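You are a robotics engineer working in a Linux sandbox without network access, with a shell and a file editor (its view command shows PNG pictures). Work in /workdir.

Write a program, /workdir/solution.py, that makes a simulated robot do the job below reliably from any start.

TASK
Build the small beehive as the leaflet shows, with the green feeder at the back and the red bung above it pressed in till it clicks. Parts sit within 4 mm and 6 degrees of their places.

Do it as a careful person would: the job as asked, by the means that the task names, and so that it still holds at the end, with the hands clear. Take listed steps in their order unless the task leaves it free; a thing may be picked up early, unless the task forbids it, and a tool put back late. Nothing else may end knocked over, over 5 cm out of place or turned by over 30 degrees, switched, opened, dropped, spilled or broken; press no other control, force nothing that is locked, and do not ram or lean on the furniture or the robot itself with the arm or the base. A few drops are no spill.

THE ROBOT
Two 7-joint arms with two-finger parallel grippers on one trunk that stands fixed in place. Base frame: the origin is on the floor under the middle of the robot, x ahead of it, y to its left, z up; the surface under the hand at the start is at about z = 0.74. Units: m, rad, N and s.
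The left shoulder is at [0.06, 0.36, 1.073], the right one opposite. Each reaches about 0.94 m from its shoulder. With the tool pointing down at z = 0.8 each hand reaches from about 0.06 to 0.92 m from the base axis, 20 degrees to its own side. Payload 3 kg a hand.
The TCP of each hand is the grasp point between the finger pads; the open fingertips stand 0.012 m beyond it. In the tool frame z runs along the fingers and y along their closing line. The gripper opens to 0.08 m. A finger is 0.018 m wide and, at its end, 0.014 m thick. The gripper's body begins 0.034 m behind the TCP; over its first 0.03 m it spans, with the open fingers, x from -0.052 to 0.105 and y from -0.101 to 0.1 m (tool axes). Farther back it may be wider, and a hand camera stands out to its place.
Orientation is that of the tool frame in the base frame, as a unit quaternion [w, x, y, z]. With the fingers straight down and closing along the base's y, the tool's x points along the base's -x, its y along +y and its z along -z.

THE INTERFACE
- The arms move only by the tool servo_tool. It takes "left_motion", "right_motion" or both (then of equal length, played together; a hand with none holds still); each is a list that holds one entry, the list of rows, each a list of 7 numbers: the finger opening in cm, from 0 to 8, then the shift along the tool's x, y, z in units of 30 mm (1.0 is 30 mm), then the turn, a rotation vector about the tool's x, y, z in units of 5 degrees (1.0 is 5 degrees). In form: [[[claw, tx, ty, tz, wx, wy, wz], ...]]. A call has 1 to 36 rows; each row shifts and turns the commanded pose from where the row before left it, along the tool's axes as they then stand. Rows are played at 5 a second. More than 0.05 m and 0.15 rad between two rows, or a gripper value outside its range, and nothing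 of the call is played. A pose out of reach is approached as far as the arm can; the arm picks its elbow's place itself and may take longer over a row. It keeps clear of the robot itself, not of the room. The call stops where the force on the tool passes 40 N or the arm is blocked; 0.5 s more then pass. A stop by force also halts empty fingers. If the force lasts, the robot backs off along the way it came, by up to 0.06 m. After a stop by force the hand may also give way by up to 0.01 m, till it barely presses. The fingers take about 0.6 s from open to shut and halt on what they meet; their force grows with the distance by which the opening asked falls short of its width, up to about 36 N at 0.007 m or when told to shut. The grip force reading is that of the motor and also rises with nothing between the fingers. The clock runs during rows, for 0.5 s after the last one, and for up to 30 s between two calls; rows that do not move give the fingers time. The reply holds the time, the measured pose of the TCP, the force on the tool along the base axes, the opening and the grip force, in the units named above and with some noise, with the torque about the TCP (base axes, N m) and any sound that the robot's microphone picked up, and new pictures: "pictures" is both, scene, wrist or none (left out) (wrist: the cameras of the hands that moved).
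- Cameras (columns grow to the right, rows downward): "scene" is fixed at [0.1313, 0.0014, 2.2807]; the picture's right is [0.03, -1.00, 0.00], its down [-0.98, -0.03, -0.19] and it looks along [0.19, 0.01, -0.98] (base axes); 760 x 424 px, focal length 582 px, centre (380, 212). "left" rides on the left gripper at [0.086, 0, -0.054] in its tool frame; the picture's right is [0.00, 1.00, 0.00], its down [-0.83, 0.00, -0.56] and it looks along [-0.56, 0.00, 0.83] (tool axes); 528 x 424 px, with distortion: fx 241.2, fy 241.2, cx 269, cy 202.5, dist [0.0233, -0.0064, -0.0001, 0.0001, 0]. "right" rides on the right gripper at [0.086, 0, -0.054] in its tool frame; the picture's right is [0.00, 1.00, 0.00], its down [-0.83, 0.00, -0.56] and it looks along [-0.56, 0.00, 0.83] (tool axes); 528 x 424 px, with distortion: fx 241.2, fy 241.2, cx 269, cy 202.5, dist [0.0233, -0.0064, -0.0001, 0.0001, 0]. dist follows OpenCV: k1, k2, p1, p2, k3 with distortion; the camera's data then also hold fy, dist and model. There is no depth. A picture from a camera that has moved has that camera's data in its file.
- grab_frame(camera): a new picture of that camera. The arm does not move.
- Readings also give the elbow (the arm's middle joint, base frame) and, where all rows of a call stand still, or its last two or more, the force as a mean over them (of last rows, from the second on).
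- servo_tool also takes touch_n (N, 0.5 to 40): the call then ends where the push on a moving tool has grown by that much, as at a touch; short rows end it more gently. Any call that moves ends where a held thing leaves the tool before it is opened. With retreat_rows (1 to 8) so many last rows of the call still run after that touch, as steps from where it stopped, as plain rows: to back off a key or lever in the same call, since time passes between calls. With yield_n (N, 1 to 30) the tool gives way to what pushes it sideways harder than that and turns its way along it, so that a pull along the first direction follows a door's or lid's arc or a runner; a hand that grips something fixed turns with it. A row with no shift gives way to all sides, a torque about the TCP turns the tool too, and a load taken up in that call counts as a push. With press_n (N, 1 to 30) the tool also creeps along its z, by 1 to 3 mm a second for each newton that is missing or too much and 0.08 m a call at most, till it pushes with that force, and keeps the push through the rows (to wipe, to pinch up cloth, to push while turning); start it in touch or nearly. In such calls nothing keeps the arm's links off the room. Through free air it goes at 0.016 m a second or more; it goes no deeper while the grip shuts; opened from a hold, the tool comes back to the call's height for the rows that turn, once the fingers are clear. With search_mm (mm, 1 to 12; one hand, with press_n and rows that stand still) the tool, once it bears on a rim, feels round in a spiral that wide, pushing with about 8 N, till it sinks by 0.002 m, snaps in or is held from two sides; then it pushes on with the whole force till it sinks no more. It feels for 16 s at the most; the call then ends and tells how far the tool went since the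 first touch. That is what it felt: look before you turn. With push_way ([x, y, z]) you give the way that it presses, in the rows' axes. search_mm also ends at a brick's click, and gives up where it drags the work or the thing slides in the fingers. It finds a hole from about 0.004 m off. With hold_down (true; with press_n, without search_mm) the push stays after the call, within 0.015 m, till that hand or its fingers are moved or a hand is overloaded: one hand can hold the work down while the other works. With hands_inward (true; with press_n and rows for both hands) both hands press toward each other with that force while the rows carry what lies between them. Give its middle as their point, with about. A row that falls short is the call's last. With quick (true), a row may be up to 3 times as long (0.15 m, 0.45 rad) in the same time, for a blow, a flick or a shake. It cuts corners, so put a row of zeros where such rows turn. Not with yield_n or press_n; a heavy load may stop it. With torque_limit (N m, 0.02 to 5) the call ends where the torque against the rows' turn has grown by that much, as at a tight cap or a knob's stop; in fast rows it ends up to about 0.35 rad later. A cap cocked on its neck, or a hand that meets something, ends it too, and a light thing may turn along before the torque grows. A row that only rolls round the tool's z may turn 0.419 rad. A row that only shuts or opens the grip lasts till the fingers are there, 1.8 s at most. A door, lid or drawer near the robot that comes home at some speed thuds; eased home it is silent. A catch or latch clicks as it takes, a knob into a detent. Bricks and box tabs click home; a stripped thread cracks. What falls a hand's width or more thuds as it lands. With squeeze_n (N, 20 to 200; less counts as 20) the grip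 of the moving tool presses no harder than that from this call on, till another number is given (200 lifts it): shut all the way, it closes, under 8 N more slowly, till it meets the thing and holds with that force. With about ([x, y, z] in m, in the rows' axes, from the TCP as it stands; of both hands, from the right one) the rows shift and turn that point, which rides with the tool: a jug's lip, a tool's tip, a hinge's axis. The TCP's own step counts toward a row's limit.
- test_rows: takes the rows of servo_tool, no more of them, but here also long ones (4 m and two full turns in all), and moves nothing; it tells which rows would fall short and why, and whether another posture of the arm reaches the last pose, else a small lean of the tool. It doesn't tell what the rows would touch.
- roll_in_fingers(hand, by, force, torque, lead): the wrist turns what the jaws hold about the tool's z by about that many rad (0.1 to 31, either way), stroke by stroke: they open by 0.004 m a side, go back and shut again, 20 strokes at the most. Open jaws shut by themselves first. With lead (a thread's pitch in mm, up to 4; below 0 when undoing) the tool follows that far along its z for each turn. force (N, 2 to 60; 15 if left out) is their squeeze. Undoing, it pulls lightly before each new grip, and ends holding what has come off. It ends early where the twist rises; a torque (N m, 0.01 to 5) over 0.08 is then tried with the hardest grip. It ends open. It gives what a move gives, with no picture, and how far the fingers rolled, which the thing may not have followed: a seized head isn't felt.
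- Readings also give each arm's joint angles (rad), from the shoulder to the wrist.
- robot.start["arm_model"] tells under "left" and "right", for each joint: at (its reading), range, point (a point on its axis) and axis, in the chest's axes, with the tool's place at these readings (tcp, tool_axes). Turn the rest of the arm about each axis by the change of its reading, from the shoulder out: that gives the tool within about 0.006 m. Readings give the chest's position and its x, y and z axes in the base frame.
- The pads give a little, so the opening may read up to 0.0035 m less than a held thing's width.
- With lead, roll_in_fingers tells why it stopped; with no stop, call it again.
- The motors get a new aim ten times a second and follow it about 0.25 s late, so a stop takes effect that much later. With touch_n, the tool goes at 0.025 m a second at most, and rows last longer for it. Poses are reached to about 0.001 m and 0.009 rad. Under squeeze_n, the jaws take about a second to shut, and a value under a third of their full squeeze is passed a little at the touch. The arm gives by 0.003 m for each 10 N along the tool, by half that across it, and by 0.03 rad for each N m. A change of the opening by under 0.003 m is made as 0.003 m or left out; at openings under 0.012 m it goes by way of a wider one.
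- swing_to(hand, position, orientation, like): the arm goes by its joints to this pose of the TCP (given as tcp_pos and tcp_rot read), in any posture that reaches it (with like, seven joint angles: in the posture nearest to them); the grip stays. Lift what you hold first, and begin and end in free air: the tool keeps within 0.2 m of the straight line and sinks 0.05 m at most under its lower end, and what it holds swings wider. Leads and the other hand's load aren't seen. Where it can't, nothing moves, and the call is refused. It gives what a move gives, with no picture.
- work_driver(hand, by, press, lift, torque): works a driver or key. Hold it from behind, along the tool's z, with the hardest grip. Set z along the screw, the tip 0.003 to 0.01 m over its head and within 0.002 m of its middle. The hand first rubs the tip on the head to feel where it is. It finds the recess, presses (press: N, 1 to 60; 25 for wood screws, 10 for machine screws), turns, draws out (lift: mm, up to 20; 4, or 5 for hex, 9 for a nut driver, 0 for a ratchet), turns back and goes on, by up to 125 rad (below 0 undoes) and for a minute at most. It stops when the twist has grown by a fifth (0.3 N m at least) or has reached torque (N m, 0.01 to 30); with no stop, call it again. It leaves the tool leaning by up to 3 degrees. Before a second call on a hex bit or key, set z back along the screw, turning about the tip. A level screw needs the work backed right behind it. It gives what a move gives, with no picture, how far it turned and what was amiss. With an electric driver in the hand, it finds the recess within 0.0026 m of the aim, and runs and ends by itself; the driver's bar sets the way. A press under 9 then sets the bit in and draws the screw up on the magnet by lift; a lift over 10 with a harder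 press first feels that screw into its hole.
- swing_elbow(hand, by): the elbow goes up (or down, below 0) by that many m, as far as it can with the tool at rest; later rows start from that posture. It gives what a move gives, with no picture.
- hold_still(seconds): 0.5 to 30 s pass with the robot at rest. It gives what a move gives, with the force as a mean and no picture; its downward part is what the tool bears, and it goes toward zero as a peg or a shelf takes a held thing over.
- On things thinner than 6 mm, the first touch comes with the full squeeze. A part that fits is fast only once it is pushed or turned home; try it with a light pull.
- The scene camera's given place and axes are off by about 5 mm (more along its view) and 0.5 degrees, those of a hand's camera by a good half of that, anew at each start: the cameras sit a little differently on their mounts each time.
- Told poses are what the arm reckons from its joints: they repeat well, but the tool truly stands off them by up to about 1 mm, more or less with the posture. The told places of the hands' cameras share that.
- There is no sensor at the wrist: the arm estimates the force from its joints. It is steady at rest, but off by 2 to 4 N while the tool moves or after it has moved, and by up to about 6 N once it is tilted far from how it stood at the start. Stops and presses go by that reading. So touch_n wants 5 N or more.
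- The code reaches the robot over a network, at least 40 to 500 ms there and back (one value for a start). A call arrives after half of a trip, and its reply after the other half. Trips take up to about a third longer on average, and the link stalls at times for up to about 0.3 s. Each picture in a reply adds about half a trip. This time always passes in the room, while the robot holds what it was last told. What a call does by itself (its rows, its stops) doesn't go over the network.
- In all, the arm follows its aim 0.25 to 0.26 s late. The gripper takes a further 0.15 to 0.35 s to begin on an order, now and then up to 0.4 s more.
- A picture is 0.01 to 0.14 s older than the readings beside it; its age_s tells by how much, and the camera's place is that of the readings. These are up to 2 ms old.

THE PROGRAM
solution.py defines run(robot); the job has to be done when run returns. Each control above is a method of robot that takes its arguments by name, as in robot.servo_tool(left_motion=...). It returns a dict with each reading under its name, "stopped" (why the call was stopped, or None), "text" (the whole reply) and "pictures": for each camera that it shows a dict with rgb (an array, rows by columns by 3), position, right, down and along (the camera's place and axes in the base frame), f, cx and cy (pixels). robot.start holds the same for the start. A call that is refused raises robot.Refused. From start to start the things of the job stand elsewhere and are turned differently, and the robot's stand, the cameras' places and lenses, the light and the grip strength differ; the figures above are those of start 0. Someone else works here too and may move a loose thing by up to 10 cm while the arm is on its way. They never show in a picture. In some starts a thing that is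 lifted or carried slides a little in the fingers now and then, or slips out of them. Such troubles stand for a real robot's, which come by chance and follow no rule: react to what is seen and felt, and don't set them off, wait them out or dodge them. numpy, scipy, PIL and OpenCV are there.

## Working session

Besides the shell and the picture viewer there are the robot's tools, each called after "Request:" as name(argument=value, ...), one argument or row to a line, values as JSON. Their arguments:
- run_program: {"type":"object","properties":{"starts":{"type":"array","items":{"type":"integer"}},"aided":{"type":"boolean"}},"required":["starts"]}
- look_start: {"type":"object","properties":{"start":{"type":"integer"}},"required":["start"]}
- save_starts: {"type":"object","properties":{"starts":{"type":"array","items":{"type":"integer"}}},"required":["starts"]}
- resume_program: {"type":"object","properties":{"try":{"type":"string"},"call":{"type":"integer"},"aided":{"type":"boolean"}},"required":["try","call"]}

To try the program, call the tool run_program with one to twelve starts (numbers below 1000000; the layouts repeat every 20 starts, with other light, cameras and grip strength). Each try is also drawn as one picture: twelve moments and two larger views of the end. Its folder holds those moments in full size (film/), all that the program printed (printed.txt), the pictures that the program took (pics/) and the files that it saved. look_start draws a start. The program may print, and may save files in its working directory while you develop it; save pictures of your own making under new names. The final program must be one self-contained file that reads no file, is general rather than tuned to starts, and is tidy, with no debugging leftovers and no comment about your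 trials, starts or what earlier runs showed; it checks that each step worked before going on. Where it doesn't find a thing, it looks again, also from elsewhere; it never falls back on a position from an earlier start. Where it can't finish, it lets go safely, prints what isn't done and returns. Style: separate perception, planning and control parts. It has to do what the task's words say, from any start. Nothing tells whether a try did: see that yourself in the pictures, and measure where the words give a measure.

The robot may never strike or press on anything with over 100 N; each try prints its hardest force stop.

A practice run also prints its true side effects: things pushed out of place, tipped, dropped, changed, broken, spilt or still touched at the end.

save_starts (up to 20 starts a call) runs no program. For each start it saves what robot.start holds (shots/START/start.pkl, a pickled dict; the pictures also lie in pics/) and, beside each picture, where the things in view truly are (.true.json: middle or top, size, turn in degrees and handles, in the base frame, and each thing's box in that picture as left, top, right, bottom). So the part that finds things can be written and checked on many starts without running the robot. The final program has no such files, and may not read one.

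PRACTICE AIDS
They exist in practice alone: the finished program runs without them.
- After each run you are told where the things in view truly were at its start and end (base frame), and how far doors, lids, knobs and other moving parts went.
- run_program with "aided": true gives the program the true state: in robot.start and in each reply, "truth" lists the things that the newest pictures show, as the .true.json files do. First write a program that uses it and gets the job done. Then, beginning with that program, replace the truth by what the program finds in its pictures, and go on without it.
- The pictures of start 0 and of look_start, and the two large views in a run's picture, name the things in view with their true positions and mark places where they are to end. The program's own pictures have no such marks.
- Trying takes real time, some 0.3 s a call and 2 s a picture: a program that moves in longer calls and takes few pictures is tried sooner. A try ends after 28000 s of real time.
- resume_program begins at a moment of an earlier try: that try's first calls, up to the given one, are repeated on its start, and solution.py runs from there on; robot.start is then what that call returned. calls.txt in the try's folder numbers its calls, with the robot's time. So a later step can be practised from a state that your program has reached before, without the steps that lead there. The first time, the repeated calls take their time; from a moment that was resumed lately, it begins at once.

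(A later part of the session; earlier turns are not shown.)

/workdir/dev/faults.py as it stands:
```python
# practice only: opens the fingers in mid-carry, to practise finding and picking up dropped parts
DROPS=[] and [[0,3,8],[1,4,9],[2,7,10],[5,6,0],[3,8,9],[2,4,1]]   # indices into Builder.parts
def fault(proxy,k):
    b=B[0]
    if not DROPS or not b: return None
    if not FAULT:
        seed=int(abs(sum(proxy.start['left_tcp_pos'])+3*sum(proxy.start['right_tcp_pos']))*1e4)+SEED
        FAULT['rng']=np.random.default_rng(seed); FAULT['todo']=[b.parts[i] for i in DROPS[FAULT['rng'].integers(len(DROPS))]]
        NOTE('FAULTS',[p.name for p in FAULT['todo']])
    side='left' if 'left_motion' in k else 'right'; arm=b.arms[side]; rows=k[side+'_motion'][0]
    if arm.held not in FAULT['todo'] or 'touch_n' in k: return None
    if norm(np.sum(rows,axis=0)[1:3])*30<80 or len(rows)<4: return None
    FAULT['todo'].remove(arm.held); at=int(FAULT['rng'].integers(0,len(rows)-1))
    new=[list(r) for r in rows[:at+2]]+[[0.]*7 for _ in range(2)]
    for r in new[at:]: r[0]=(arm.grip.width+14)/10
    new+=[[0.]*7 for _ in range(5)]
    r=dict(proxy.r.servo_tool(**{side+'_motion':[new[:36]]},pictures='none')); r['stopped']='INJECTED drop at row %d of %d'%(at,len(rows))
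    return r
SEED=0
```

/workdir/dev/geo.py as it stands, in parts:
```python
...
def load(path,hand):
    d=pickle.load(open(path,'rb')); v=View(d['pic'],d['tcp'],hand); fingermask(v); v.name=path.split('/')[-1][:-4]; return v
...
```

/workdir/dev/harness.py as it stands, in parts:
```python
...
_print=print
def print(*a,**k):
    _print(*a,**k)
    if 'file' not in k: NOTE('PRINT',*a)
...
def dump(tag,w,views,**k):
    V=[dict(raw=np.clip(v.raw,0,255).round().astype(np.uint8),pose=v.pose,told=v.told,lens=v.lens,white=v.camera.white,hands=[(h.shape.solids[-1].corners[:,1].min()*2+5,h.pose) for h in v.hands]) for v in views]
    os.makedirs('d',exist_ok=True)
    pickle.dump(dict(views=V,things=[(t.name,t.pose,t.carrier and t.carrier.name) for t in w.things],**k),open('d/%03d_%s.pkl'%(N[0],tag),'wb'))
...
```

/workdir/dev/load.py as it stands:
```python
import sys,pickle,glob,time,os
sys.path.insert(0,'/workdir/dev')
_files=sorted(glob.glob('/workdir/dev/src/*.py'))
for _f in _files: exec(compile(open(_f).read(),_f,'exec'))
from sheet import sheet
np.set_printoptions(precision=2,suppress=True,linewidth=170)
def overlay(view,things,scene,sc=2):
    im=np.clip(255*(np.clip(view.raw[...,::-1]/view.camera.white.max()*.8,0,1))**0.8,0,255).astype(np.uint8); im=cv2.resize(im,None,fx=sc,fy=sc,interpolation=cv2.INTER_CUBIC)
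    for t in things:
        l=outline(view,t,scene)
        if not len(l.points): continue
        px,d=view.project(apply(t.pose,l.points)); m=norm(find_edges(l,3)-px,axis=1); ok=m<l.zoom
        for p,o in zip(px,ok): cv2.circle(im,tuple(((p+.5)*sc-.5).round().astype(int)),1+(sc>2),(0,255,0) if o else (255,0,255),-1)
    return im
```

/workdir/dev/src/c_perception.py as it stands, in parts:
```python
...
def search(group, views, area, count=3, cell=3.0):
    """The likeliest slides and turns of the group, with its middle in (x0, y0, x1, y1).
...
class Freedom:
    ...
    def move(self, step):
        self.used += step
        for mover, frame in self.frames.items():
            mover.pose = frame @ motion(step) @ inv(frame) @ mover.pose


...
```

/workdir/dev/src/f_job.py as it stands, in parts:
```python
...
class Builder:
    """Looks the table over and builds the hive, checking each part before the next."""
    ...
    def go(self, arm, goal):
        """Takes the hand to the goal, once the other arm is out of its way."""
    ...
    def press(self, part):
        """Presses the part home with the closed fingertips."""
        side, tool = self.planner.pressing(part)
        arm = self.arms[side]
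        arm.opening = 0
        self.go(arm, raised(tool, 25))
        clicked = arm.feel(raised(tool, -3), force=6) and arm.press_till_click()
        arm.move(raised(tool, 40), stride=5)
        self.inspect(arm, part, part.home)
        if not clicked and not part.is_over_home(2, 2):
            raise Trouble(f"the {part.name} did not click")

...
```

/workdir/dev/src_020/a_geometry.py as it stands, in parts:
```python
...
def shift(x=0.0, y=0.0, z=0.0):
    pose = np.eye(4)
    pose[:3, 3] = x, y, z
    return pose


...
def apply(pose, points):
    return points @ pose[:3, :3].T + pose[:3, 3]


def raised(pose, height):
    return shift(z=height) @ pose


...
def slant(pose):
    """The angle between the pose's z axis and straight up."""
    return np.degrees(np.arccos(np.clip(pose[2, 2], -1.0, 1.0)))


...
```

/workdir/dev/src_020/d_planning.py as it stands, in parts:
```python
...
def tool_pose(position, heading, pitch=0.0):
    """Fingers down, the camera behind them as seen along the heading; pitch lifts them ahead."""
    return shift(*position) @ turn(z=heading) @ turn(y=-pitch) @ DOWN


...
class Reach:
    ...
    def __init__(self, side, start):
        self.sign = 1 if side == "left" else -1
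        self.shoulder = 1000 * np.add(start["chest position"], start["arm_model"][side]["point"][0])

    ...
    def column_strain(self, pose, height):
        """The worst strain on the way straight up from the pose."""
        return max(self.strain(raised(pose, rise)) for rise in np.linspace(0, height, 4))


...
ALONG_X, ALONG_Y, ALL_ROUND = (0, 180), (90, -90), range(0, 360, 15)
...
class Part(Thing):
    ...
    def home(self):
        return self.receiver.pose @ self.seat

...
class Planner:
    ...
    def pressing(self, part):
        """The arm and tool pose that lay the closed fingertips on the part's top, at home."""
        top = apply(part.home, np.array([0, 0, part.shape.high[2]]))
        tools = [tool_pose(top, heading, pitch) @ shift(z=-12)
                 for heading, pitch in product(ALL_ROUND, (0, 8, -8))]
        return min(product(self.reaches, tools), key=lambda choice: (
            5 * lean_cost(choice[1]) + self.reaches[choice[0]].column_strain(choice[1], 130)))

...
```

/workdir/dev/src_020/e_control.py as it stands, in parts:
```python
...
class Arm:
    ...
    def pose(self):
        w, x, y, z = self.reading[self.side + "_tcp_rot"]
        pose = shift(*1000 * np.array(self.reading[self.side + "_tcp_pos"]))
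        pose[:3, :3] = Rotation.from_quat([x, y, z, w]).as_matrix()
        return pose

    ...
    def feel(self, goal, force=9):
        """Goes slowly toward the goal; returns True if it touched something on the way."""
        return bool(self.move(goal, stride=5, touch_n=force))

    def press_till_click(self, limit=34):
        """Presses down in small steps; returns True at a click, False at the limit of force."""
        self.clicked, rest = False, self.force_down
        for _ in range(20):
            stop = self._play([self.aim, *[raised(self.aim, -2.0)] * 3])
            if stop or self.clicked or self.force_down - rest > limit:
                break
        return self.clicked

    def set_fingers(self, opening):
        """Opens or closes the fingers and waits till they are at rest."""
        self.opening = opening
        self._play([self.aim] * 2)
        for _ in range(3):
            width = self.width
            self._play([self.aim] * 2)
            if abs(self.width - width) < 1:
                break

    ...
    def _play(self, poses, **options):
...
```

View /workdir/runs/021_start113/film.png

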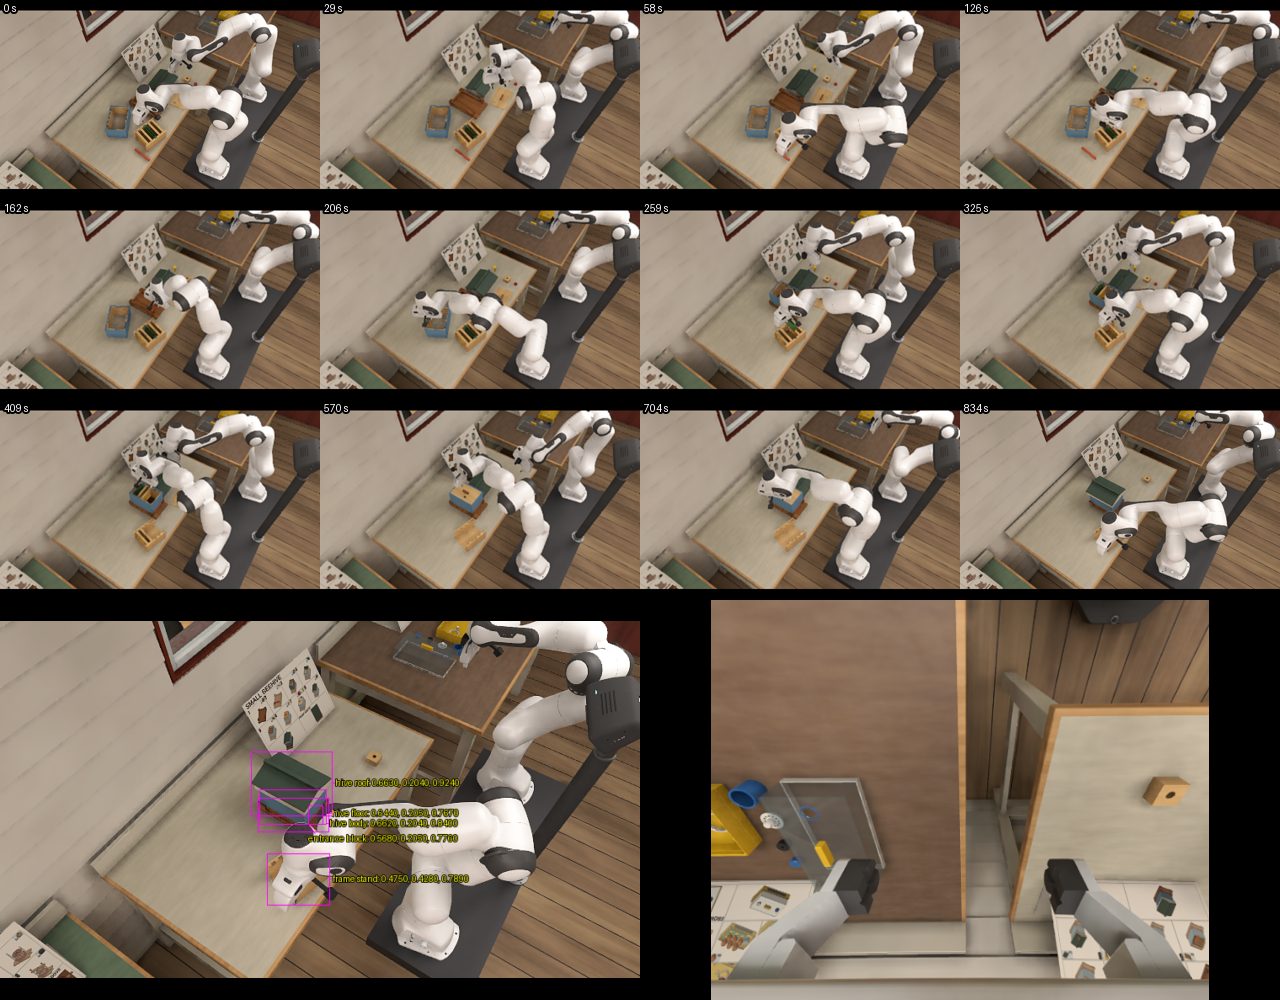

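```bash
cd /workdir; sed -n '/plan bung/,/plan queen/p' runs/021_start116/log.txt; python - <<'E'
import pickle,numpy as np
np.set_printoptions(precision=3,suppress=True,linewidth=200)
H=pickle.load(open('runs/021_start116/hist.pkl','rb'))
for n,name,r,held in H:
    for t in r.get('truth') or []:
        if t['name']=='feed bung' and n>255: print(n,name,t['centre'],t.get('tilt'),r.get('right_tcp_pos'),r.get('left_tcp_pos'))
for run,n0 in (('107',224),('109',70),('115',232),('116',72),('116',225)):
    H={h[0]:h for h in pickle.load(open('runs/021_start%s/hist.pkl'%run,'rb'))}
    r=H[n0+1][2] if 'left_tcp_pos' in H[n0+1][2] else H[n0][2]
    print(run,n0,*[np.array(r[k]) for k in ('left_tcp_pos','left_tcp_rot','left_elbow','right_tcp_pos','right_tcp_rot','right_elbow')])
E
sed -n '/plan entrance/,/plan body/p' runs/021_start115/log.txt; cd dev; python dump.py 3 ../runs/021_start114/d/295_loc.pkl ../runs/021_start116/d/2[6-9]*_landed.pkl
```

```text
244  518 plan bung ('right', 2.3, array([ 0. ,  0. , 22.1]), 12) 0.4s
247  528 locate bung True 0.9 [ 498.1 -396.6  749.6] -0.0 0.0s
254  541 held bung 0.74 [-0.7 -0.  -0.4 -0.  -0.1  0. ] 0.0s
259  553 held bung 0.79 [-0.6 -0.1 -0.2 -0.  -0.1 -0. ] 0.0s
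259  553 hive floor 0.8 [-0.2  0.1  0.   0.  -0.  -0.1] entrance block [572.8  28.3 775.6] 0.5s
261  558   lowered bung [-1.  -0.2 -4.9 -0.1 -0.1  0.2] 0
262  558 held bung 0.88 [-0.3  0.1 -0.1  0.  -0.1 -0. ] 0.0s
268  564 hive floor 0.87 [ 0.2 -0.4  0.  -0.  -0.   0. ] bung [734.1  -2.3 904.3] 0.8s
268  564 landed bung 0.94 [ 0.3 -0.2  5.2 -0.4 -0.3 -0.2] 0.1s
284  589   stop right None [0.7349, -0.004, 0.9224] [-3.9, -3.4, 31.7] ['heard: snap']
288  593 hive floor 0.84 [-0.3  0.5 -0.3 -0.1  0.   0.1] bung [735.2  -2.  898.8] 0.9s
288  593 landed bung 0.92 [ 0.6 -0.3  1.2  1.7  3.1 -0.4] 0.1s
288  593 plan queen cage ('right', 2.0, array([ 0.,  0., 55.]), 0) 0.4s
256 servo_tool [0.5, -0.395, 0.944] 0 [0.499, -0.3959, 0.9553] [0.6015, 0.2076, 1.1032]
257 servo_tool [0.736, 0.0, 0.943] 0 [0.7352, -0.0016, 0.9537] [0.6015, 0.2077, 1.1033]
258 servo_tool [0.734, -0.001, 0.922] 0 [0.7338, -0.0021, 0.9329] [0.6015, 0.2077, 1.1032]
259 grab_frame [0.735, -0.001, 0.922] 0 None None
260 servo_tool [0.734, -0.001, 0.91] 0 [0.7341, -0.0024, 0.9206] [0.6015, 0.2077, 1.1032]
261 servo_tool [0.734, -0.001, 0.904] 0 [0.734, -0.0027, 0.9155] [0.6016, 0.2076, 1.1032]
262 grab_frame [0.734, -0.001, 0.904] 0 None None
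263 servo_tool [0.734, -0.001, 0.904] 0 [0.7339, -0.0026, 0.9155] [0.6015, 0.2077, 1.1032]
264 servo_tool [0.734, -0.001, 0.904] 0 [0.7339, -0.0025, 0.9155] [0.6015, 0.2077, 1.1032]
265 servo_tool [0.734, -0.001, 0.904] 0 [0.7283, -0.0084, 0.955] [0.6016, 0.2077, 1.1032]
266 servo_tool [0.734, -0.001, 0.904] 0 [0.7282, -0.0083, 1.0345] [0.6014, 0.2076, 1.1033]
267 grab_frame [0.734, -0.001, 0.904] 0 None None
268 grab_frame [0.734, -0.001, 0.904] 0 None None
269 servo_tool [0.734, -0.001, 0.904] 0 [0.7331, -0.0029, 0.957] [0.6016, 0.2078, 1.1032]
270 servo_tool [0.734, -0.001, 0.904] 0 [0.7334, -0.0041, 0.9463] [0.6015, 0.2077, 1.1032]
271 servo_tool [0.735, -0.001, 0.904] 2 [0.7339, -0.0041, 0.9272] [0.6016, 0.2076, 1.1032]
272 servo_tool [0.735, -0.001, 0.904] 2 [0.734, -0.0041, 0.9271] [0.6015, 0.2077, 1.1033]
273 servo_tool [0.735, -0.001, 0.904] 2 [0.734, -0.0041, 0.9271] [0.6014, 0.2077, 1.1033]
274 servo_tool [0.735, -0.001, 0.904] 2 [0.7341, -0.0041, 0.927] [0.6013, 0.2076, 1.1034]
275 servo_tool [0.735, -0.001, 0.903] 5 [0.7338, -0.0046, 0.9258] [0.6008, 0.2077, 1.1033]
276 servo_tool [0.735, -0.001, 0.903] 8 [0.7337, -0.0046, 0.9245] [0.6007, 0.2078, 1.1034]
277 servo_tool [0.735, -0.001, 0.903] 8 [0.7336, -0.0047, 0.9244] [0.6007, 0.2078, 1.1034]
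278 servo_tool [0.735, -0.001, 0.902] 8 [0.7337, -0.0047, 0.9243] [0.6006, 0.2078, 1.1035]
279 servo_tool [0.735, -0.001, 0.901] 8 [0.734, -0.0046, 0.9225] [0.6006, 0.2078, 1.1035]
280 servo_tool [0.735, -0.001, 0.901] 8 [0.7341, -0.0045, 0.9225] [0.6005, 0.2078, 1.1036]
281 servo_tool [0.735, -0.001, 0.901] 8 [0.7342, -0.0045, 0.9225] [0.6004, 0.2078, 1.1036]
282 servo_tool [0.735, -0.001, 0.901] 8 [0.7343, -0.0044, 0.9224] [0.6003, 0.2077, 1.1037]
283 servo_tool [0.736, -0.001, 0.901] 8 [0.7345, -0.0043, 0.9224] [0.6006, 0.2075, 1.1038]
284 servo_tool [0.736, -0.001, 0.9] 6 [0.7349, -0.004, 0.9224] [0.6006, 0.2076, 1.1038]
285 servo_tool [0.735, -0.001, 0.9] 6 [0.7325, -0.0029, 0.9607] [0.6014, 0.2078, 1.1032]
286 servo_tool [0.735, -0.001, 0.9] 6 [0.7323, -0.0029, 1.0409] [0.6014, 0.2076, 1.1033]
287 grab_frame [0.735, -0.001, 0.9] 6 None None
288 grab_frame [0.735, -0.001, 0.9] 6 None None
289 servo_tool [0.735, -0.001, 0.9] 6 [0.5003, -0.3258, 0.9526] [0.6015, 0.207, 1.1033]
290 servo_tool [0.735, -0.001, 0.9] 6 [0.5006, -0.3255, 0.9187] [0.6015, 0.2075, 1.1033]
291 grab_frame [0.735, -0.001, 0.9] 6 None None
292 servo_tool [0.735, -0.001, 0.9] 6 [0.5006, -0.3254, 0.9189] [0.6015, 0.2075, 1.1032]
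293 servo_tool [0.735, -0.001, 0.9] 6 [0.5006, -0.3255, 0.9189] [0.6015, 0.2075, 1.1032]
294 servo_tool [0.735, -0.001, 0.9] 6 [0.5006, -0.3255, 0.8156] [0.6015, 0.2075, 1.1032]
295 servo_tool [0.735, -0.001, 0.9] 6 [0.5009, -0.3255, 0.7942] [0.6014, 0.2075, 1.1033]
296 servo_tool [0.735, -0.001, 0.9] 6 [0.501, -0.3254, 0.7942] [0.6015, 0.2075, 1.1032]
297 servo_tool [0.735, -0.001, 0.9] 6 [0.501, -0.3254, 0.7942] [0.6015, 0.2075, 1.1032]
298 grab_frame [0.735, -0.001, 0.9] 6 None None
299 servo_tool [0.735, -0.001, 0.9] 6 [0.5007, -0.3255, 0.8192] [0.6015, 0.2074, 1.1032]
300 servo_tool [0.735, -0.001, 0.9] 6 [0.5006, -0.3255, 0.8192] [0.3506, 0.5788, 1.0792]
301 servo_tool [0.735, -0.001, 0.9] 6 [0.5007, -0.3266, 0.9864] [0.3506, 0.5788, 1.0792]
302 servo_tool [0.735, -0.001, 0.9] 6 [0.6494, 0.0663, 0.9868] [0.3505, 0.5793, 1.0791]
303 servo_tool [0.735, -0.001, 0.9] 6 [0.6491, 0.0658, 0.966] [0.3507, 0.5789, 1.0792]
304 grab_frame [0.735, -0.001, 0.9] 6 None None
305 servo_tool [0.735, -0.001, 0.9] 6 [0.6507, 0.0659, 0.954] [0.3507, 0.579, 1.0792]
306 servo_tool [0.735, -0.001, 0.9] 6 [0.6508, 0.0659, 0.909] [0.3506, 0.5789, 1.0792]
307 grab_frame [0.735, -0.001, 0.9] 6 None None
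308 servo_tool [0.735, -0.001, 0.9] 6 [0.6507, 0.0661, 0.9078] [0.3507, 0.5789, 1.0792]
309 servo_tool [0.735, -0.001, 0.9] 6 [0.6507, 0.0661, 0.908] [0.3507, 0.5789, 1.0792]
310 servo_tool [0.735, -0.001, 0.9] 6 [0.6508, 0.0661, 0.9481] [0.3507, 0.5789, 1.0792]
311 servo_tool [0.735, -0.001, 0.9] 6 [0.6507, 0.0658, 0.9539] [0.3507, 0.5789, 1.0792]
312 servo_tool [0.735, -0.001, 0.9] 6 [0.651, 0.0656, 1.0279] [0.3507, 0.5788, 1.0792]
313 grab_frame [0.735, -0.001, 0.9] 6 None None
314 servo_tool [0.735, -0.001, 0.9] 6 [0.651, 0.0657, 1.0281] [0.6022, 0.2097, 1.1032]
315 grab_frame [0.735, -0.001, 0.9] 6 None None
316 servo_tool [0.735, -0.001, 0.9] 6 [0.651, 0.0659, 1.0281] [0.3493, 0.5791, 1.08]
317 servo_tool [0.735, -0.001, 0.9] 6 [0.6683, 0.0284, 1.0547] [0.3495, 0.5788, 1.0801]
318 grab_frame [0.735, -0.001, 0.9] 6 None None
319 servo_tool [0.735, -0.001, 0.9] 6 [0.7443, -0.2344, 0.9537] [0.3496, 0.5788, 1.0801]
320 servo_tool [0.735, -0.001, 0.9] 6 [0.7438, -0.2344, 0.9466] [0.3495, 0.5789, 1.08]
321 grab_frame [0.735, -0.001, 0.9] 6 None None
322 servo_tool [0.735, -0.001, 0.9] 6 [0.7438, -0.2344, 0.9466] [0.3495, 0.5789, 1.0801]
323 servo_tool [0.735, -0.001, 0.9] 6 [0.7438, -0.2344, 0.9465] [0.3495, 0.5789, 1.0801]
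324 servo_tool [0.735, -0.001, 0.9] 6 [0.7442, -0.2353, 0.8435] [0.3495, 0.5788, 1.0801]
325 servo_tool [0.735, -0.001, 0.9] 6 [0.7443, -0.2354, 0.822] [0.3495, 0.5789, 1.0801]
326 servo_tool [0.735, -0.001, 0.9] 6 [0.7443, -0.2353, 0.8211] [0.3495, 0.5789, 1.0801]
327 servo_tool [0.735, -0.001, 0.9] 6 [0.7443, -0.2353, 0.8211] [0.3495, 0.5789, 1.0801]
328 grab_frame [0.735, -0.001, 0.9] 6 None None
329 servo_tool [0.735, -0.001, 0.9] 6 [0.7443, -0.2354, 0.8212] [0.6777, -0.0541, 1.0236]
330 grab_frame [0.735, -0.001, 0.9] 6 None None
331 servo_tool [0.735, -0.001, 0.9] 6 [0.7443, -0.2349, 0.821] [0.3495, 0.5805, 1.079]
332 servo_tool [0.735, -0.001, 0.9] 6 [0.7438, -0.2348, 0.8466] [0.3495, 0.5805, 1.079]
333 servo_tool [0.735, -0.001, 0.9] 6 [0.7441, -0.2344, 1.0126] [0.3495, 0.5804, 1.079]
334 servo_tool [0.735, -0.001, 0.9] 6 [0.6669, 0.0286, 1.0122] [0.3492, 0.5807, 1.079]
335 servo_tool [0.735, -0.001, 0.9] 6 [0.6678, 0.0282, 0.9941] [0.3494, 0.5805, 1.079]
336 grab_frame [0.735, -0.001, 0.9] 6 None None
337 servo_tool [0.735, -0.001, 0.9] 6 [0.6678, 0.0283, 0.9945] [0.6, 0.2088, 1.1027]
338 grab_frame [0.735, -0.001, 0.9] 6 None None
339 servo_tool [0.735, -0.001, 0.9] 6 [0.6675, 0.0284, 0.9823] [0.6, 0.2088, 1.1027]
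340 servo_tool [0.735, -0.001, 0.9] 6 [0.6677, 0.0281, 0.964] [0.6, 0.2088, 1.1027]
341 grab_frame [0.735, -0.001, 0.9] 6 None None
342 servo_tool [0.735, -0.001, 0.9] 6 [0.6679, 0.028, 0.9642] [0.6, 0.2088, 1.1027]
343 servo_tool [0.735, -0.001, 0.9] 6 [0.6678, 0.028, 0.964] [0.6, 0.2088, 1.1027]
344 servo_tool [0.735, -0.001, 0.9] 6 [0.6676, 0.0278, 1.0041] [0.6, 0.2088, 1.1027]
345 servo_tool [0.735, -0.001, 0.9] 6 [0.6675, 0.0278, 1.0839] [0.5999, 0.2087, 1.1028]
346 grab_frame [0.735, -0.001, 0.9] 6 None None
347 grab_frame [0.735, -0.001, 0.9] 6 None None
348 servo_tool [0.735, -0.001, 0.9] 6 [0.6676, 0.0278, 1.0838] [0.3505, 0.5795, 1.079]
349 servo_tool [0.735, -0.001, 0.9] 6 [0.3486, -0.5798, 1.079] [0.3506, 0.5793, 1.0789]
107 224 [ 0.368 -0.097  1.037] [-0.019  0.559  0.829  0.016] [0.122 0.276 1.382] [ 0.411 -0.233  0.759] [ 0.     0.723 -0.691  0.004] [ 0.228 -0.291  1.345]
109 70 [0.748 0.392 0.835] [-0.001  0.853  0.522  0.001] [0.329 0.402 1.253] [0.576 0.245 1.045] [ 0.091 -0.467  0.878  0.05 ] [ 0.212 -0.127  1.244]
115 232 [ 0.412 -0.011  1.041] [-0.02   0.501  0.865  0.013] [0.103 0.309 1.393] [ 0.464 -0.222  0.759] [-0.002 -0.694  0.72   0.   ] [ 0.205 -0.199  1.317]
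116 72 [0.789 0.35  0.835] [ 0.    -0.092  0.996 -0.002] [0.351 0.326 1.218] [0.648 0.152 1.04 ] [ 0.095 -0.335  0.937  0.034] [ 0.263 -0.194  1.268]
116 225 [ 0.454 -0.05   1.037] [-0.021  0.556  0.831  0.016] [0.146 0.277 1.377] [ 0.498 -0.189  0.759] [ 0.     0.724 -0.69   0.001] [ 0.249 -0.26   1.32 ]
 33   68 plan entrance block ('left', 3.8, array([13. ,  0. , 14.5]), 0) 0.4s
 36   99 locate entrance block True 0.9 [535.3 378.8 747.6] 7.9 0.2s
 43  111 held entrance block 0.89 [-0.2  0.2 -0.2  0.   0.   0.2] 0.0s
 48  124 held entrance block 0.81 [ 0.5  0.  -0.1 -0.   0.1  0. ] 0.0s
 48  124 hive floor 0.89 [-1.2  0.4  0.9  0.1 -0.  -0. ] floor [629.3   4.  767.8] 0.1s
 50  128   lowered entrance block [  0.7   0.5 -14.4  -0.    0.2  -0.2] 0
 53  131 held entrance block 0.72 [-0.1 -0.2  0.  -0.  -0.3 -0.1] 0.1s
 53  131 hive floor 0.89 [ 0.4  0.2  0.2  0.  -0.  -0. ] floor [629.2   4.4 768. ] 0.1s
 55  134   lowered entrance block [ -0.    0.4 -12.6  -0.    0.    0.2] 0
 58  138 held entrance block 0.72 [-0.3  0.2  0.4  0.  -1.8  0.1] 0.0s
 58  138 hive floor 0.86 [-0.2 -0.2 -0.2  0.  -0.   0. ] floor [629.4   4.1 767.8] 0.1s
 60  142   lowered entrance block [-0.4  0.2 -0.5  0.   0.5 -0.2] 0
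 61  142 held entrance block 0.79 [-0.5 -0.1 -0.  -0.   0.2  0. ] 0.1s
 69  153 hive floor 0.76 [-0.   0.   0.1 -0.1  0.1 -0. ] entrance block [705.4  -5.9 776.1] 0.2s
 69  153 landed entrance block 0.9 [ 0.7 -1.2  1.3 -5.   0.6 -0.1] 0.6s
 69  153 plan body ('left', 0.2, array([64.5,  0. , 95. ]), 0) 0.1s
```

View /workdir/v/a.png

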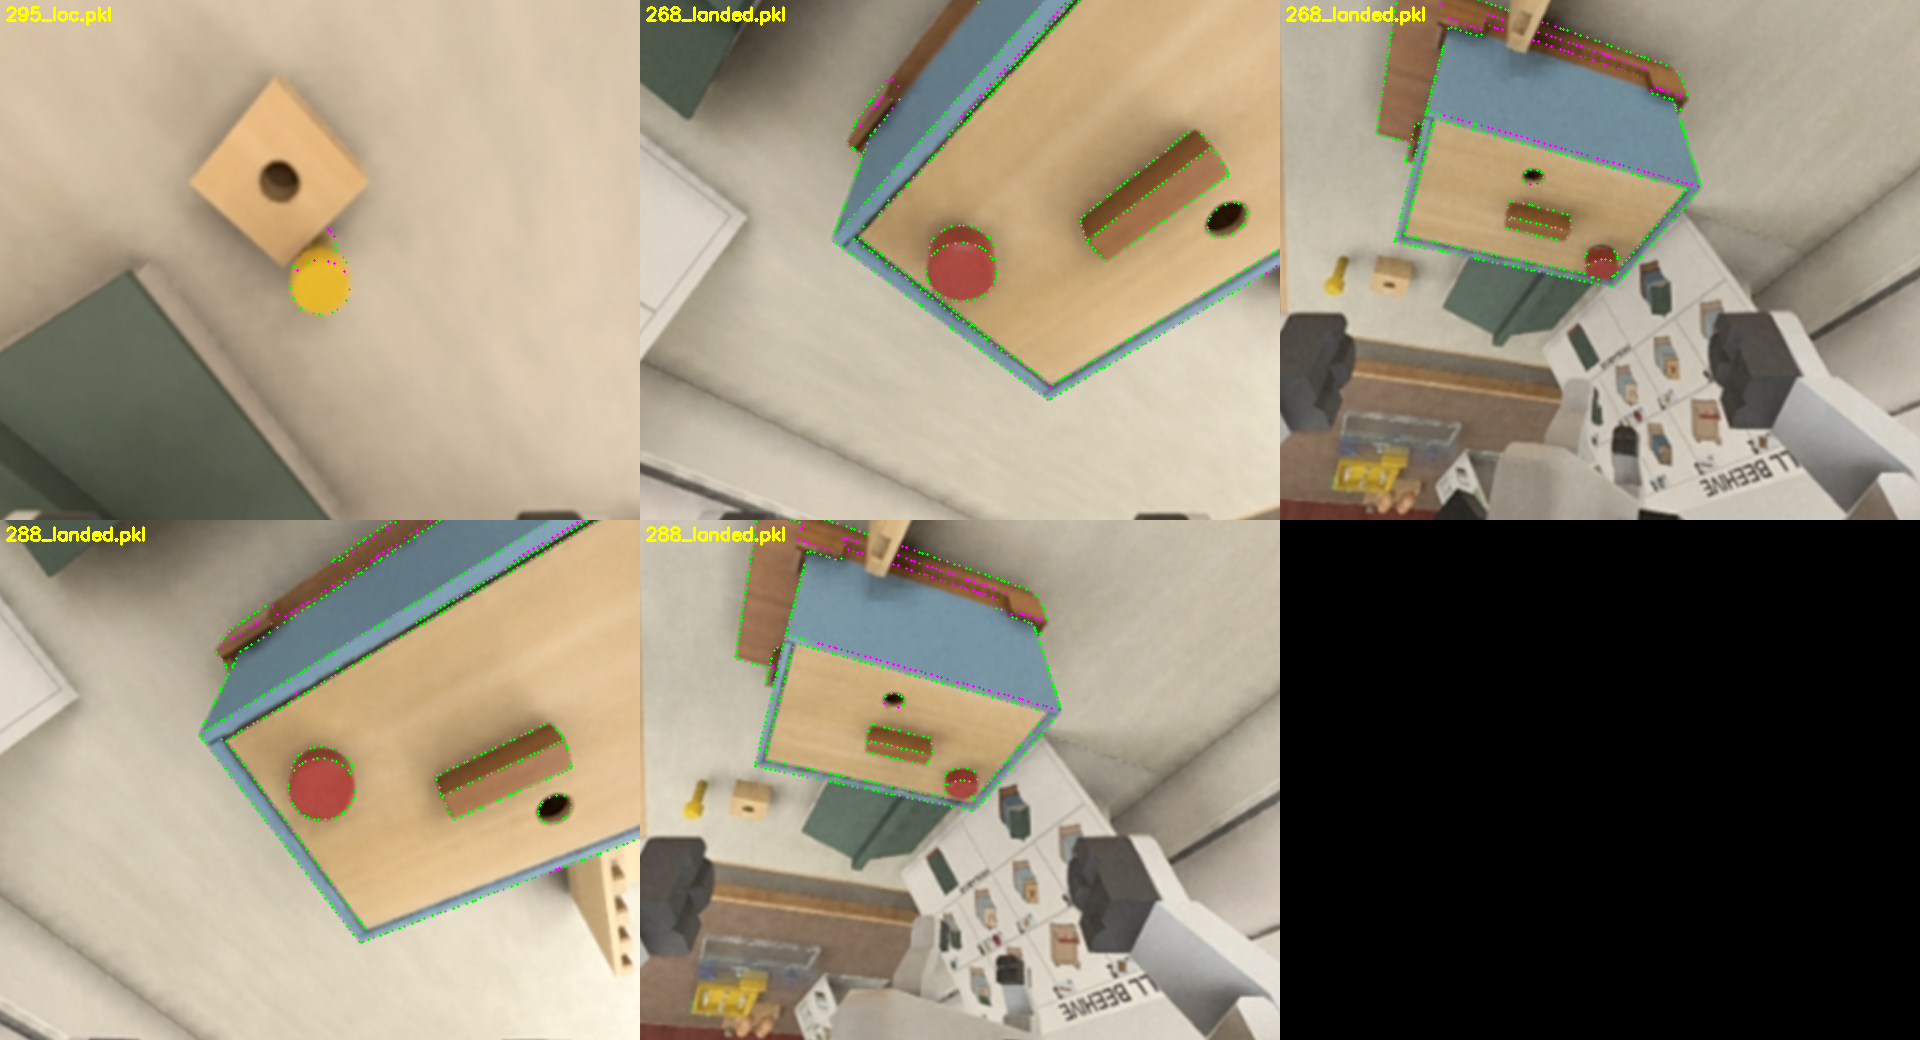

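```bash
cd /workdir; cat > dev/t_bung.py <<'E'
import pickle,numpy as np,sys,re
from scipy.spatial.transform import Rotation as R
for run in sys.argv[1:]:
    try: H=pickle.load(open(run+'/hist.pkl','rb')); L=open(run+'/log.txt').read()
    except Exception: continue
    m=re.search(r'(\d+) +\d+ +stop (left|right) .*snap',L)
    if not m: continue
    n=int(m[1]); r=[h for h in H if h[0]==n][0][2]; w,x,y,z=r[m[2]+'_tcp_rot']; a=R.from_quat([x,y,z,w]).as_matrix()
    T=[(h[0],t) for h in H for t in h[2].get('truth') or [] if t['name']=='feed bung']
    if not T: continue
    print(run[5:],'pitch %.0f'%np.degrees(np.arccos(-a[2,2])),'F %.0f'%r[m[2]+'_contact_force'][2],'tilts',[t.get('tilt') for k,t in T if n-6<=k<=n+1],'end',T[-1][1]['centre'],T[-1][1].get('tilt'))
E
python dev/t_bung.py runs/01[2-9]* runs/02*
```

```text
015_start0 pitch 3 F 25 tilts [3, 3, 3, 4, 5, 6, 6, 6] end [0.563, 0.18, 0.9] 6
015_start5 pitch 11 F 28 tilts [1, 1, 1, 1, 1, 2, 2, 2] end [0.689, 0.131, 0.9] 2
018_start0 pitch 0 F 22 tilts [1, 1, 1, 1, 1, 1, 1, 1] end [0.564, 0.177, 0.9] 1
018_start1 pitch 0 F 20 tilts [0, 0, 0, 0, 0, 0, 0, 0] end [0.617, 0.157, 0.899] 0
018_start10 pitch 0 F 25 tilts [0, 0, 0, 0, 0, 0, 0, 0] end [0.619, 0.15, 0.899] 0
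018_start11 pitch 0 F 18 tilts [3, 2, 0, 0, 0, 0, 0, 0] end [0.561, 0.06, 0.899] 0
018_start12 pitch 0 F 22 tilts [0, 0, 0, 0, 0, 0, 0, 0] end [0.61, 0.142, 0.899] 0
018_start17 pitch 0 F 18 tilts [0, 0, 0, 1, 1, 1, 1, 1] end [0.563, 0.166, 0.899] 1
018_start2 pitch 0 F 21 tilts [0, 0, 0, 0, 0, 0, 0, 0] end [0.687, 0.118, 0.899] 0
018_start3 pitch 0 F 19 tilts [0, 0, 0, 0, 0, 0, 0, 0] end [0.617, 0.013, 0.899] 0
018_start4 pitch 0 F 22 tilts [0, 0, 0, 1, 0, 0, 0, 0] end [0.524, 0.01, 0.899] 0
018_start5 pitch 0 F 21 tilts [0, 0, 0, 0, 0, 0, 0, 0] end [0.689, 0.13, 0.899] 0
018_start6 pitch 0 F 24 tilts [0, 0, 0, 0, 0, 0, 0, 0] end [0.624, 0.001, 0.899] 0
018_start8 pitch 0 F 23 tilts [0, 0, 0, 0, 0, 1, 1, 1] end [0.579, 0.113, 0.899] 1
020_start2 pitch 0 F 20 tilts [0, 0, 0, 0, 0, 0, 0, 0] end [0.687, 0.117, 0.9] 0
020_start7 pitch 0 F 21 tilts [0, 0, 0, 0, 0, 0, 0, 0] end [0.622, -0.026, 0.9] 0
021_start100 pitch 0 F 22 tilts [0, 0, 0, 0, 0, 0, 0, 0] end [0.56, 0.178, 0.899] 0
021_start107 pitch 0 F 18 tilts [0, 0, 0, 0, 0, 0, 0, 0] end [0.624, -0.026, 0.9] 0
021_start109 pitch 0 F 21 tilts [0, 0, 0, 0, 0, 0, 0, 0] end [0.672, 0.137, 0.9] 0
021_start113 pitch 0 F 18 tilts [0, 0, 0, 0, 0, 0, 0, 0] end [0.73, 0.175, 0.899] 0
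021_start114 pitch 0 F 22 tilts [0, 0, 0, 0, 0, 0, 0, 0] end [0.624, 0.153, 0.899] 0
021_start115 pitch 0 F 19 tilts [0, 0, 0, 0, 0, 0, 0, 0] end [0.55, 0.046, 0.899] 0
021_start116 pitch 9 F 32 tilts [8, 8, 8, 8, 8, 8, 6, 6] end [0.735, -0.001, 0.9] 6
021_start119 pitch 0 F 21 tilts [0, 1, 0, 0, 0, 0, 0, 0] end [0.673, 0.054, 0.9] 0
```

```bash
cd /workdir/dev; cat >> harness.py <<'E'
# ---- state snapshots and resuming from them
def snapshot(b,tag,part):
    w=b.world; os.makedirs('d',exist_ok=True); allt=[t for g in b.groups for t in g]; ix=lambda t:None if t is None else allt.index(t)
    pickle.dump(dict(part=ix(part),present=[ix(t) for t in w.things],table=w.table,outline=w.table_outline,shift=b.stand_shift,model=b.robot.start['arm_model'],
      things=[(t.pose,ix(t.carrier),getattr(t,'seated',0),[(p,ix(c)) for p,c in getattr(t,'rests',[])]) for t in allt],
      arms={s:(a.camera.mount,a.camera.white,a.aim,a.opening,a.reading) for s,a in b.arms.items()}),open('d/%03d_state_%s.pkl'%(N[0],tag),'wb'))
def restore(b,path):
    d=pickle.load(open(path,'rb')); w=b.world; allt=[t for g in b.groups for t in g]; at=lambda i:None if i is None else allt[i]
    for t,(p,c,s,r) in zip(allt,d['things']): t.pose,t.carrier,t.seated,t.rests=p,at(c),s,[(p,at(c)) for p,c in r]
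    w.things=[allt[i] for i in d['present']]; w.table,w.table_outline,b.stand_shift=d['table'],d['outline'],d['shift']
    for s,a in b.arms.items(): a.camera.mount,a.camera.white,a.aim,a.opening,a.reading=d['arms'][s]
    return at(d['part'])
def _snapwrap(name):
    f=getattr(Builder,name)
    def g(b,part,*a,**k):
        if not any(x.held for x in b.arms.values()): snapshot(b,name,part)
        return f(b,part,*a,**k)
    setattr(Builder,name,g)
for _n in ('install','find','press'): _snapwrap(_n)
if os.path.exists('/workdir/dev/resume.py'): exec(compile(open('/workdir/dev/resume.py').read(),'resume.py','exec'))
E
cat > resume.py <<'E'
def _run(robot):
    d=pickle.load(open('/workdir/runs/021_start116/d/268_landed.pkl','rb'))
    robot.start=dict(robot.r.hold_still(seconds=0.5)); robot.start['arm_model']=pickle.load(open('/workdir/shots/0/start.pkl','rb'))['arm_model']
    b=Builder(robot); w=b.world; pool=[t for g in b.groups for t in g]
    for n,p,c in d['things']:
        t=next(t for t in pool if t.name==n); pool.remove(t); t.pose=p; w.things.append(t)
    for t,(n,p,c) in zip(w.things,d['things']): t.carrier=c and next(x for x in w.things if x.name==c)
    for s,v in zip(('right','left'),d['views']): b.arms[s].camera.white=v['white']; b.arms[s].camera.mount=inv(v['told'])@v['pose']
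    part=w.things[d['i']]; side,tool=b.planner.pressing(part); arm=b.arms[side]; arm.opening=0
    def show(tag):
        t=[t for t in arm.reading['truth'] if t['name']=='feed bung'][0]; _print(tag,t['centre'],t.get('tilt'),arm.pose[:3,3],round(arm.force_down),arm.clicked)
    top=apply(part.home,np.array([0,0,part.shape.high[2]])); _print(side,180-slant(tool),tool[:3,0])
    tool=tool@shift(x=9*np.sign(tool[2,0]))
    b.go(arm,raised(tool,25)); arm.feel(raised(tool,-3),force=6); show('touch')
    for i in range(12):
        arm._play([arm.aim,*[raised(arm.aim,-2.0)]*3]); show(i)
        if arm.force_down>33: break
    arm.move(raised(tool,40),stride=5); show('end')
E
ls ../shots | head -3; sed -n 266,270p ../runs/021_start116/calls.txt
```

```text
0
1
10
266 563.6 s servo_tool
267 563.9 s grab_frame
268 564.4 s grab_frame
269 567.1 s servo_tool
270 568.7 s servo_tool
```

Request:
resume_program(
  try="runs/021_start116",
  call=268,
  aided=true,
)

```text
start 116: the program ran to its end; ended at 592 s after 17 calls; force stops 0; side effects: none; picture: runs/022_start116/film.png
truly, at the start (base frame, m): hive floor middle [0.649, 0.029, 0.767], turned -90.0 degrees; entrance block middle [0.575, 0.454, 0.748], turned 178.0 degrees; hive body middle [0.8, 0.286, 0.796], turned 100.0 degrees; comb frame middle [0.562, 0.286, 0.793], turned -4.0 degrees; comb frame middle [0.559, 0.252, 0.793], turned -4.0 degrees; comb frame middle [0.554, 0.185, 0.793], turned -4.0 degrees; comb frame middle [0.552, 0.151, 0.793], turned -4.0 degrees; frame feeder middle [0.557, 0.218, 0.793], turned -4.0 degrees; crown board middle [0.498, -0.188, 0.751], turned 3.0 degrees; queen cage middle [0.501, -0.324, 0.767], turned 37.0 degrees; hive roof middle [0.744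, -0.233, 0.782], turned 177.0 degrees; feed bung middle [0.499, -0.396, 0.75], turned -97.0 degrees; frame stand middle [0.557, 0.218, 0.789], turned -4.0 degrees; cage block middle [0.57, -0.325, 0.755], turned -90.0 degrees
truly, at the end (base frame, m): hive floor middle [0.649, 0.029, 0.767], turned -90.0 degrees; hive body middle [0.667, 0.028, 0.84], turned 90.0 degrees; comb frame middle [0.633, 0.029, 0.844], turned -90.0 degrees; comb frame middle [0.668, 0.028, 0.844], turned -90.0 degrees; crown board middle [0.667, 0.029, 0.901], turned -90.0 degrees; queen cage middle [0.501, -0.324, 0.767], turned 37.0 degrees; hive roof middle [0.744, -0.233, 0.782], turned 177.0 degrees; feed bung middle [0.735, -0.001, 0.899], turned -97.0 degrees; frame stand middle [0.556, 0.217, 0.789], turned -4.0 degrees; leaflet middle [0.972, -0.286, 0.873], turned -95.0 degrees; cage block middle [0.57, -0.325, 0.755], turned -90.0 degrees
right 7.999999999999972 [-0.5 -0.9 -0.1]
touch [0.735, -0.001, 0.904] 2 [737.9   3.9 927.2] 0 False
0 [0.735, -0.001, 0.904] 2 [738.    3.9 927.2] 3 False
1 [0.735, -0.001, 0.904] 2 [738.    4.  927.2] 6 False
2 [0.735, -0.001, 0.904] 2 [738.2   4.1 927.1] 8 False
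3 [0.735, -0.001, 0.904] 3 [738.4   4.4 926.9] 10 False
4 [0.735, -0.001, 0.903] 4 [738.2   4.3 926.9] 12 False
5 [0.735, 0.0, 0.903] 7 [738.7   5.2 926.1] 15 False
6 [0.735, 0.0, 0.902] 8 [738.8   5.5 925.7] 18 False
7 [0.735, 0.0, 0.902] 9 [739.1   6.2 925.3] 19 False
8 [0.735, 0.0, 0.901] 8 [738.8   5.2 924. ] 21 False
9 [0.735, -0.001, 0.9] 5 [738.7   4.6 923.3] 23 True
10 [0.735, -0.001, 0.9] 5 [738.7   4.6 923.2] 26 True
11 [0.735, -0.001, 0.899] 0 [738.2   3.5 921.9] 28 True
end [0.735, -0.001, 0.899] 0 [737.7   3.9 962.9] -3 True
```

```bash
cd /workdir/dev; python - <<'E'
p='src/e_control.py'; s=open(p).read()
old=s[s.index('    def press_till_click'):s.index('    def set_fingers')]
s=s.replace(old,'''    def press_home(self, limit=34):
        """Presses down in small steps, on past a click to bed the part flat; True if it clicked."""
        self.clicked, rest, bedding = False, self.force_down, 0
        for _ in range(22):
            stop = self._play([self.aim, *[raised(self.aim, -2.0)] * 3])
            bedding += self.clicked
            if stop or bedding > 3 or self.force_down - rest > limit:
                break
        return self.clicked

''')
open(p,'w').write(s)
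p='src/f_job.py'; s=open(p).read()
s=s.replace('arm.press_till_click()','arm.press_home()')
open(p,'w').write(s)
p='src/d_planning.py'; s=open(p).read()
s=s.replace('''        """The arm and tool pose that lay the closed fingertips on the part's top, at home."""''','''        """The arm and tool pose that lay the closed fingertips on the part's top, at home.

        A tool that has to lean bears on the middle with the lower edge of its fingertips.
        """''')
s=s.replace('''        tools = [tool_pose(top, heading, pitch) @ shift(z=-12)
                 for heading, pitch in product(ALL_ROUND, (0, 8, -8))]''','''        tools = [tool_pose(top, heading, pitch) @ shift(-8 * np.sign(pitch), 0, -12)
                 for heading, pitch in product(ALL_ROUND, range(-12, 13, 4))]''')
open(p,'w').write(s)
E
python - <<'E'
exec(open('/workdir/dev/load.py').read())
for p in (8,-8): print(p,tool_pose((0,0,0),0,p)[:3,0], apply(tool_pose((0,0,0),0,p)@shift(-8*np.sign(p),0,-12),np.array([[8,0,12],[-8,0,12.]])))
E
python - <<'E'
s=open('/workdir/dev/resume.py').read()
s=s[:s.index("    tool=tool@shift(x=9")]+'''    V=open('/workdir/dev/variant').read().split()
    if V[0]!='plan': tool=tool_pose(top,float(V[0]),float(V[1]))@shift(-8*np.sign(float(V[1])),0,-12); _print(arm.reach.column_strain(tool,130))
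    b.go(arm,raised(tool,25)); arm.feel(raised(tool,-3),force=6); show('touch')
    arm.press_home(); show('pressed'); arm.move(raised(tool,40),stride=5); show('end')
'''
open('/workdir/dev/resume.py','w').write(s)
E
echo plan > variant
```

```text
8 [-0.99  0.   -0.14] [[ 0.    0.    0.  ]
 [15.84  0.    2.23]]
-8 [-0.99  0.    0.14] [[-15.84   0.     2.23]
 [  0.     0.     0.  ]]
```

Request:
resume_program(
  try="runs/021_start116",
  call=268,
  aided=true,
)

```text
start 116: the program ran to its end; ended at 591 s after 17 calls; force stops 0; side effects: none; picture: runs/023_start116/film.png
truly, at the start (base frame, m): hive floor middle [0.649, 0.029, 0.767], turned -90.0 degrees; entrance block middle [0.575, 0.454, 0.748], turned 178.0 degrees; hive body middle [0.8, 0.286, 0.796], turned 100.0 degrees; comb frame middle [0.562, 0.286, 0.793], turned -4.0 degrees; comb frame middle [0.559, 0.252, 0.793], turned -4.0 degrees; comb frame middle [0.554, 0.185, 0.793], turned -4.0 degrees; comb frame middle [0.552, 0.151, 0.793], turned -4.0 degrees; frame feeder middle [0.557, 0.218, 0.793], turned -4.0 degrees; crown board middle [0.498, -0.188, 0.751], turned 3.0 degrees; queen cage middle [0.501, -0.324, 0.767], turned 37.0 degrees; hive roof middle [0.744, -0.233, 0.782], turned 177.0 degrees; feed bung middle [0.499, -0.396, 0.75], turned -97.0 degrees; frame stand middle [0.557, 0.218, 0.789], turned -4.0 degrees; cage block middle [0.57, -0.325, 0.755], turned -90.0 degrees
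truly, at the end (base frame, m): hive floor middle [0.649, 0.029, 0.767], turned -90.0 degrees; entrance block middle [0.573, 0.029, 0.776], turned 90.0 degrees; hive body middle [0.667, 0.028, 0.84], turned 90.0 degrees; comb frame middle [0.668, 0.028, 0.844], turned -90.0 degrees; comb frame middle [0.702, 0.028, 0.844], turned -90.0 degrees; frame feeder middle [0.735, 0.028, 0.844], turned -90.0 degrees; crown board middle [0.667, 0.029, 0.901], turned -90.0 degrees; queen cage middle [0.501, -0.324, 0.767], turned 37.0 degrees; hive roof middle [0.744, -0.233, 0.782], turned 177.0 degrees; feed bung middle [0.734, -0.001, 0.899], turned -97.0 degrees; frame stand middle [0.556, 0.217, 0.789], turned -4.0 degrees; leaflet middle [0.972, -0.286, 0.873], turned -95.0 degrees; cage block middle [0.57, -0.325, 0.755], turned -90.0 degrees
right 7.999999999999972 [-0.9 -0.5 -0.1]
touch [0.734, -0.001, 0.904] 1 [739.6   1.3 927.3] 1 False
pressed [0.735, -0.001, 0.899] 0 [739.6   1.  921.9] 28 True
end [0.734, -0.001, 0.899] 0 [739.    1.1 962.5] -3 True
```

```bash
cd /workdir/dev; echo 60 12 > variant
```

```text
(no output)
```

Request:
resume_program(
  try="runs/021_start116",
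  call=268,
  aided=true,
)

```text
start 116: the program ran to its end; ended at 593 s after 18 calls; force stops 0; side effects: none; picture: runs/024_start116/film.png
truly, at the start (base frame, m): hive floor middle [0.649, 0.029, 0.767], turned -90.0 degrees; entrance block middle [0.575, 0.454, 0.748], turned 178.0 degrees; hive body middle [0.8, 0.286, 0.796], turned 100.0 degrees; comb frame middle [0.562, 0.286, 0.793], turned -4.0 degrees; comb frame middle [0.559, 0.252, 0.793], turned -4.0 degrees; comb frame middle [0.554, 0.185, 0.793], turned -4.0 degrees; comb frame middle [0.552, 0.151, 0.793], turned -4.0 degrees; frame feeder middle [0.557, 0.218, 0.793], turned -4.0 degrees; crown board middle [0.498, -0.188, 0.751], turned 3.0 degrees; queen cage middle [0.501, -0.324, 0.767], turned 37.0 degrees; hive roof middle [0.744, -0.233, 0.782], turned 177.0 degrees; feed bung middle [0.499, -0.396, 0.75], turned -97.0 degrees; frame stand middle [0.557, 0.218, 0.789], turned -4.0 degrees; cage block middle [0.57, -0.325, 0.755], turned -90.0 degrees
truly, at the end (base frame, m): hive floor middle [0.649, 0.029, 0.767], turned -90.0 degrees; hive body middle [0.667, 0.028, 0.84], turned 90.0 degrees; comb frame middle [0.668, 0.028, 0.844], turned -90.0 degrees; crown board middle [0.667, 0.029, 0.901], turned -90.0 degrees; queen cage middle [0.501, -0.324, 0.767], turned 37.0 degrees; hive roof middle [0.744, -0.233, 0.782], turned 177.0 degrees; feed bung middle [0.735, -0.001, 0.899], turned -97.0 degrees; frame stand middle [0.556, 0.217, 0.789], turned -4.0 degrees; leaflet middle [0.972, -0.286, 0.873], turned -95.0 degrees; cage block middle [0.57, -0.325, 0.755], turned -90.0 degrees
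right 7.999999999999972 [-0.9 -0.5 -0.1]
0.03550207561131785
touch [0.734, -0.001, 0.904] 1 [736.8   2.8 928. ] 0 False
pressed [0.735, -0.001, 0.899] 0 [737.3   2.8 922.5] 33 True
end [0.735, -0.001, 0.899] 0 [736.8   2.7 962.5] -2 True
```

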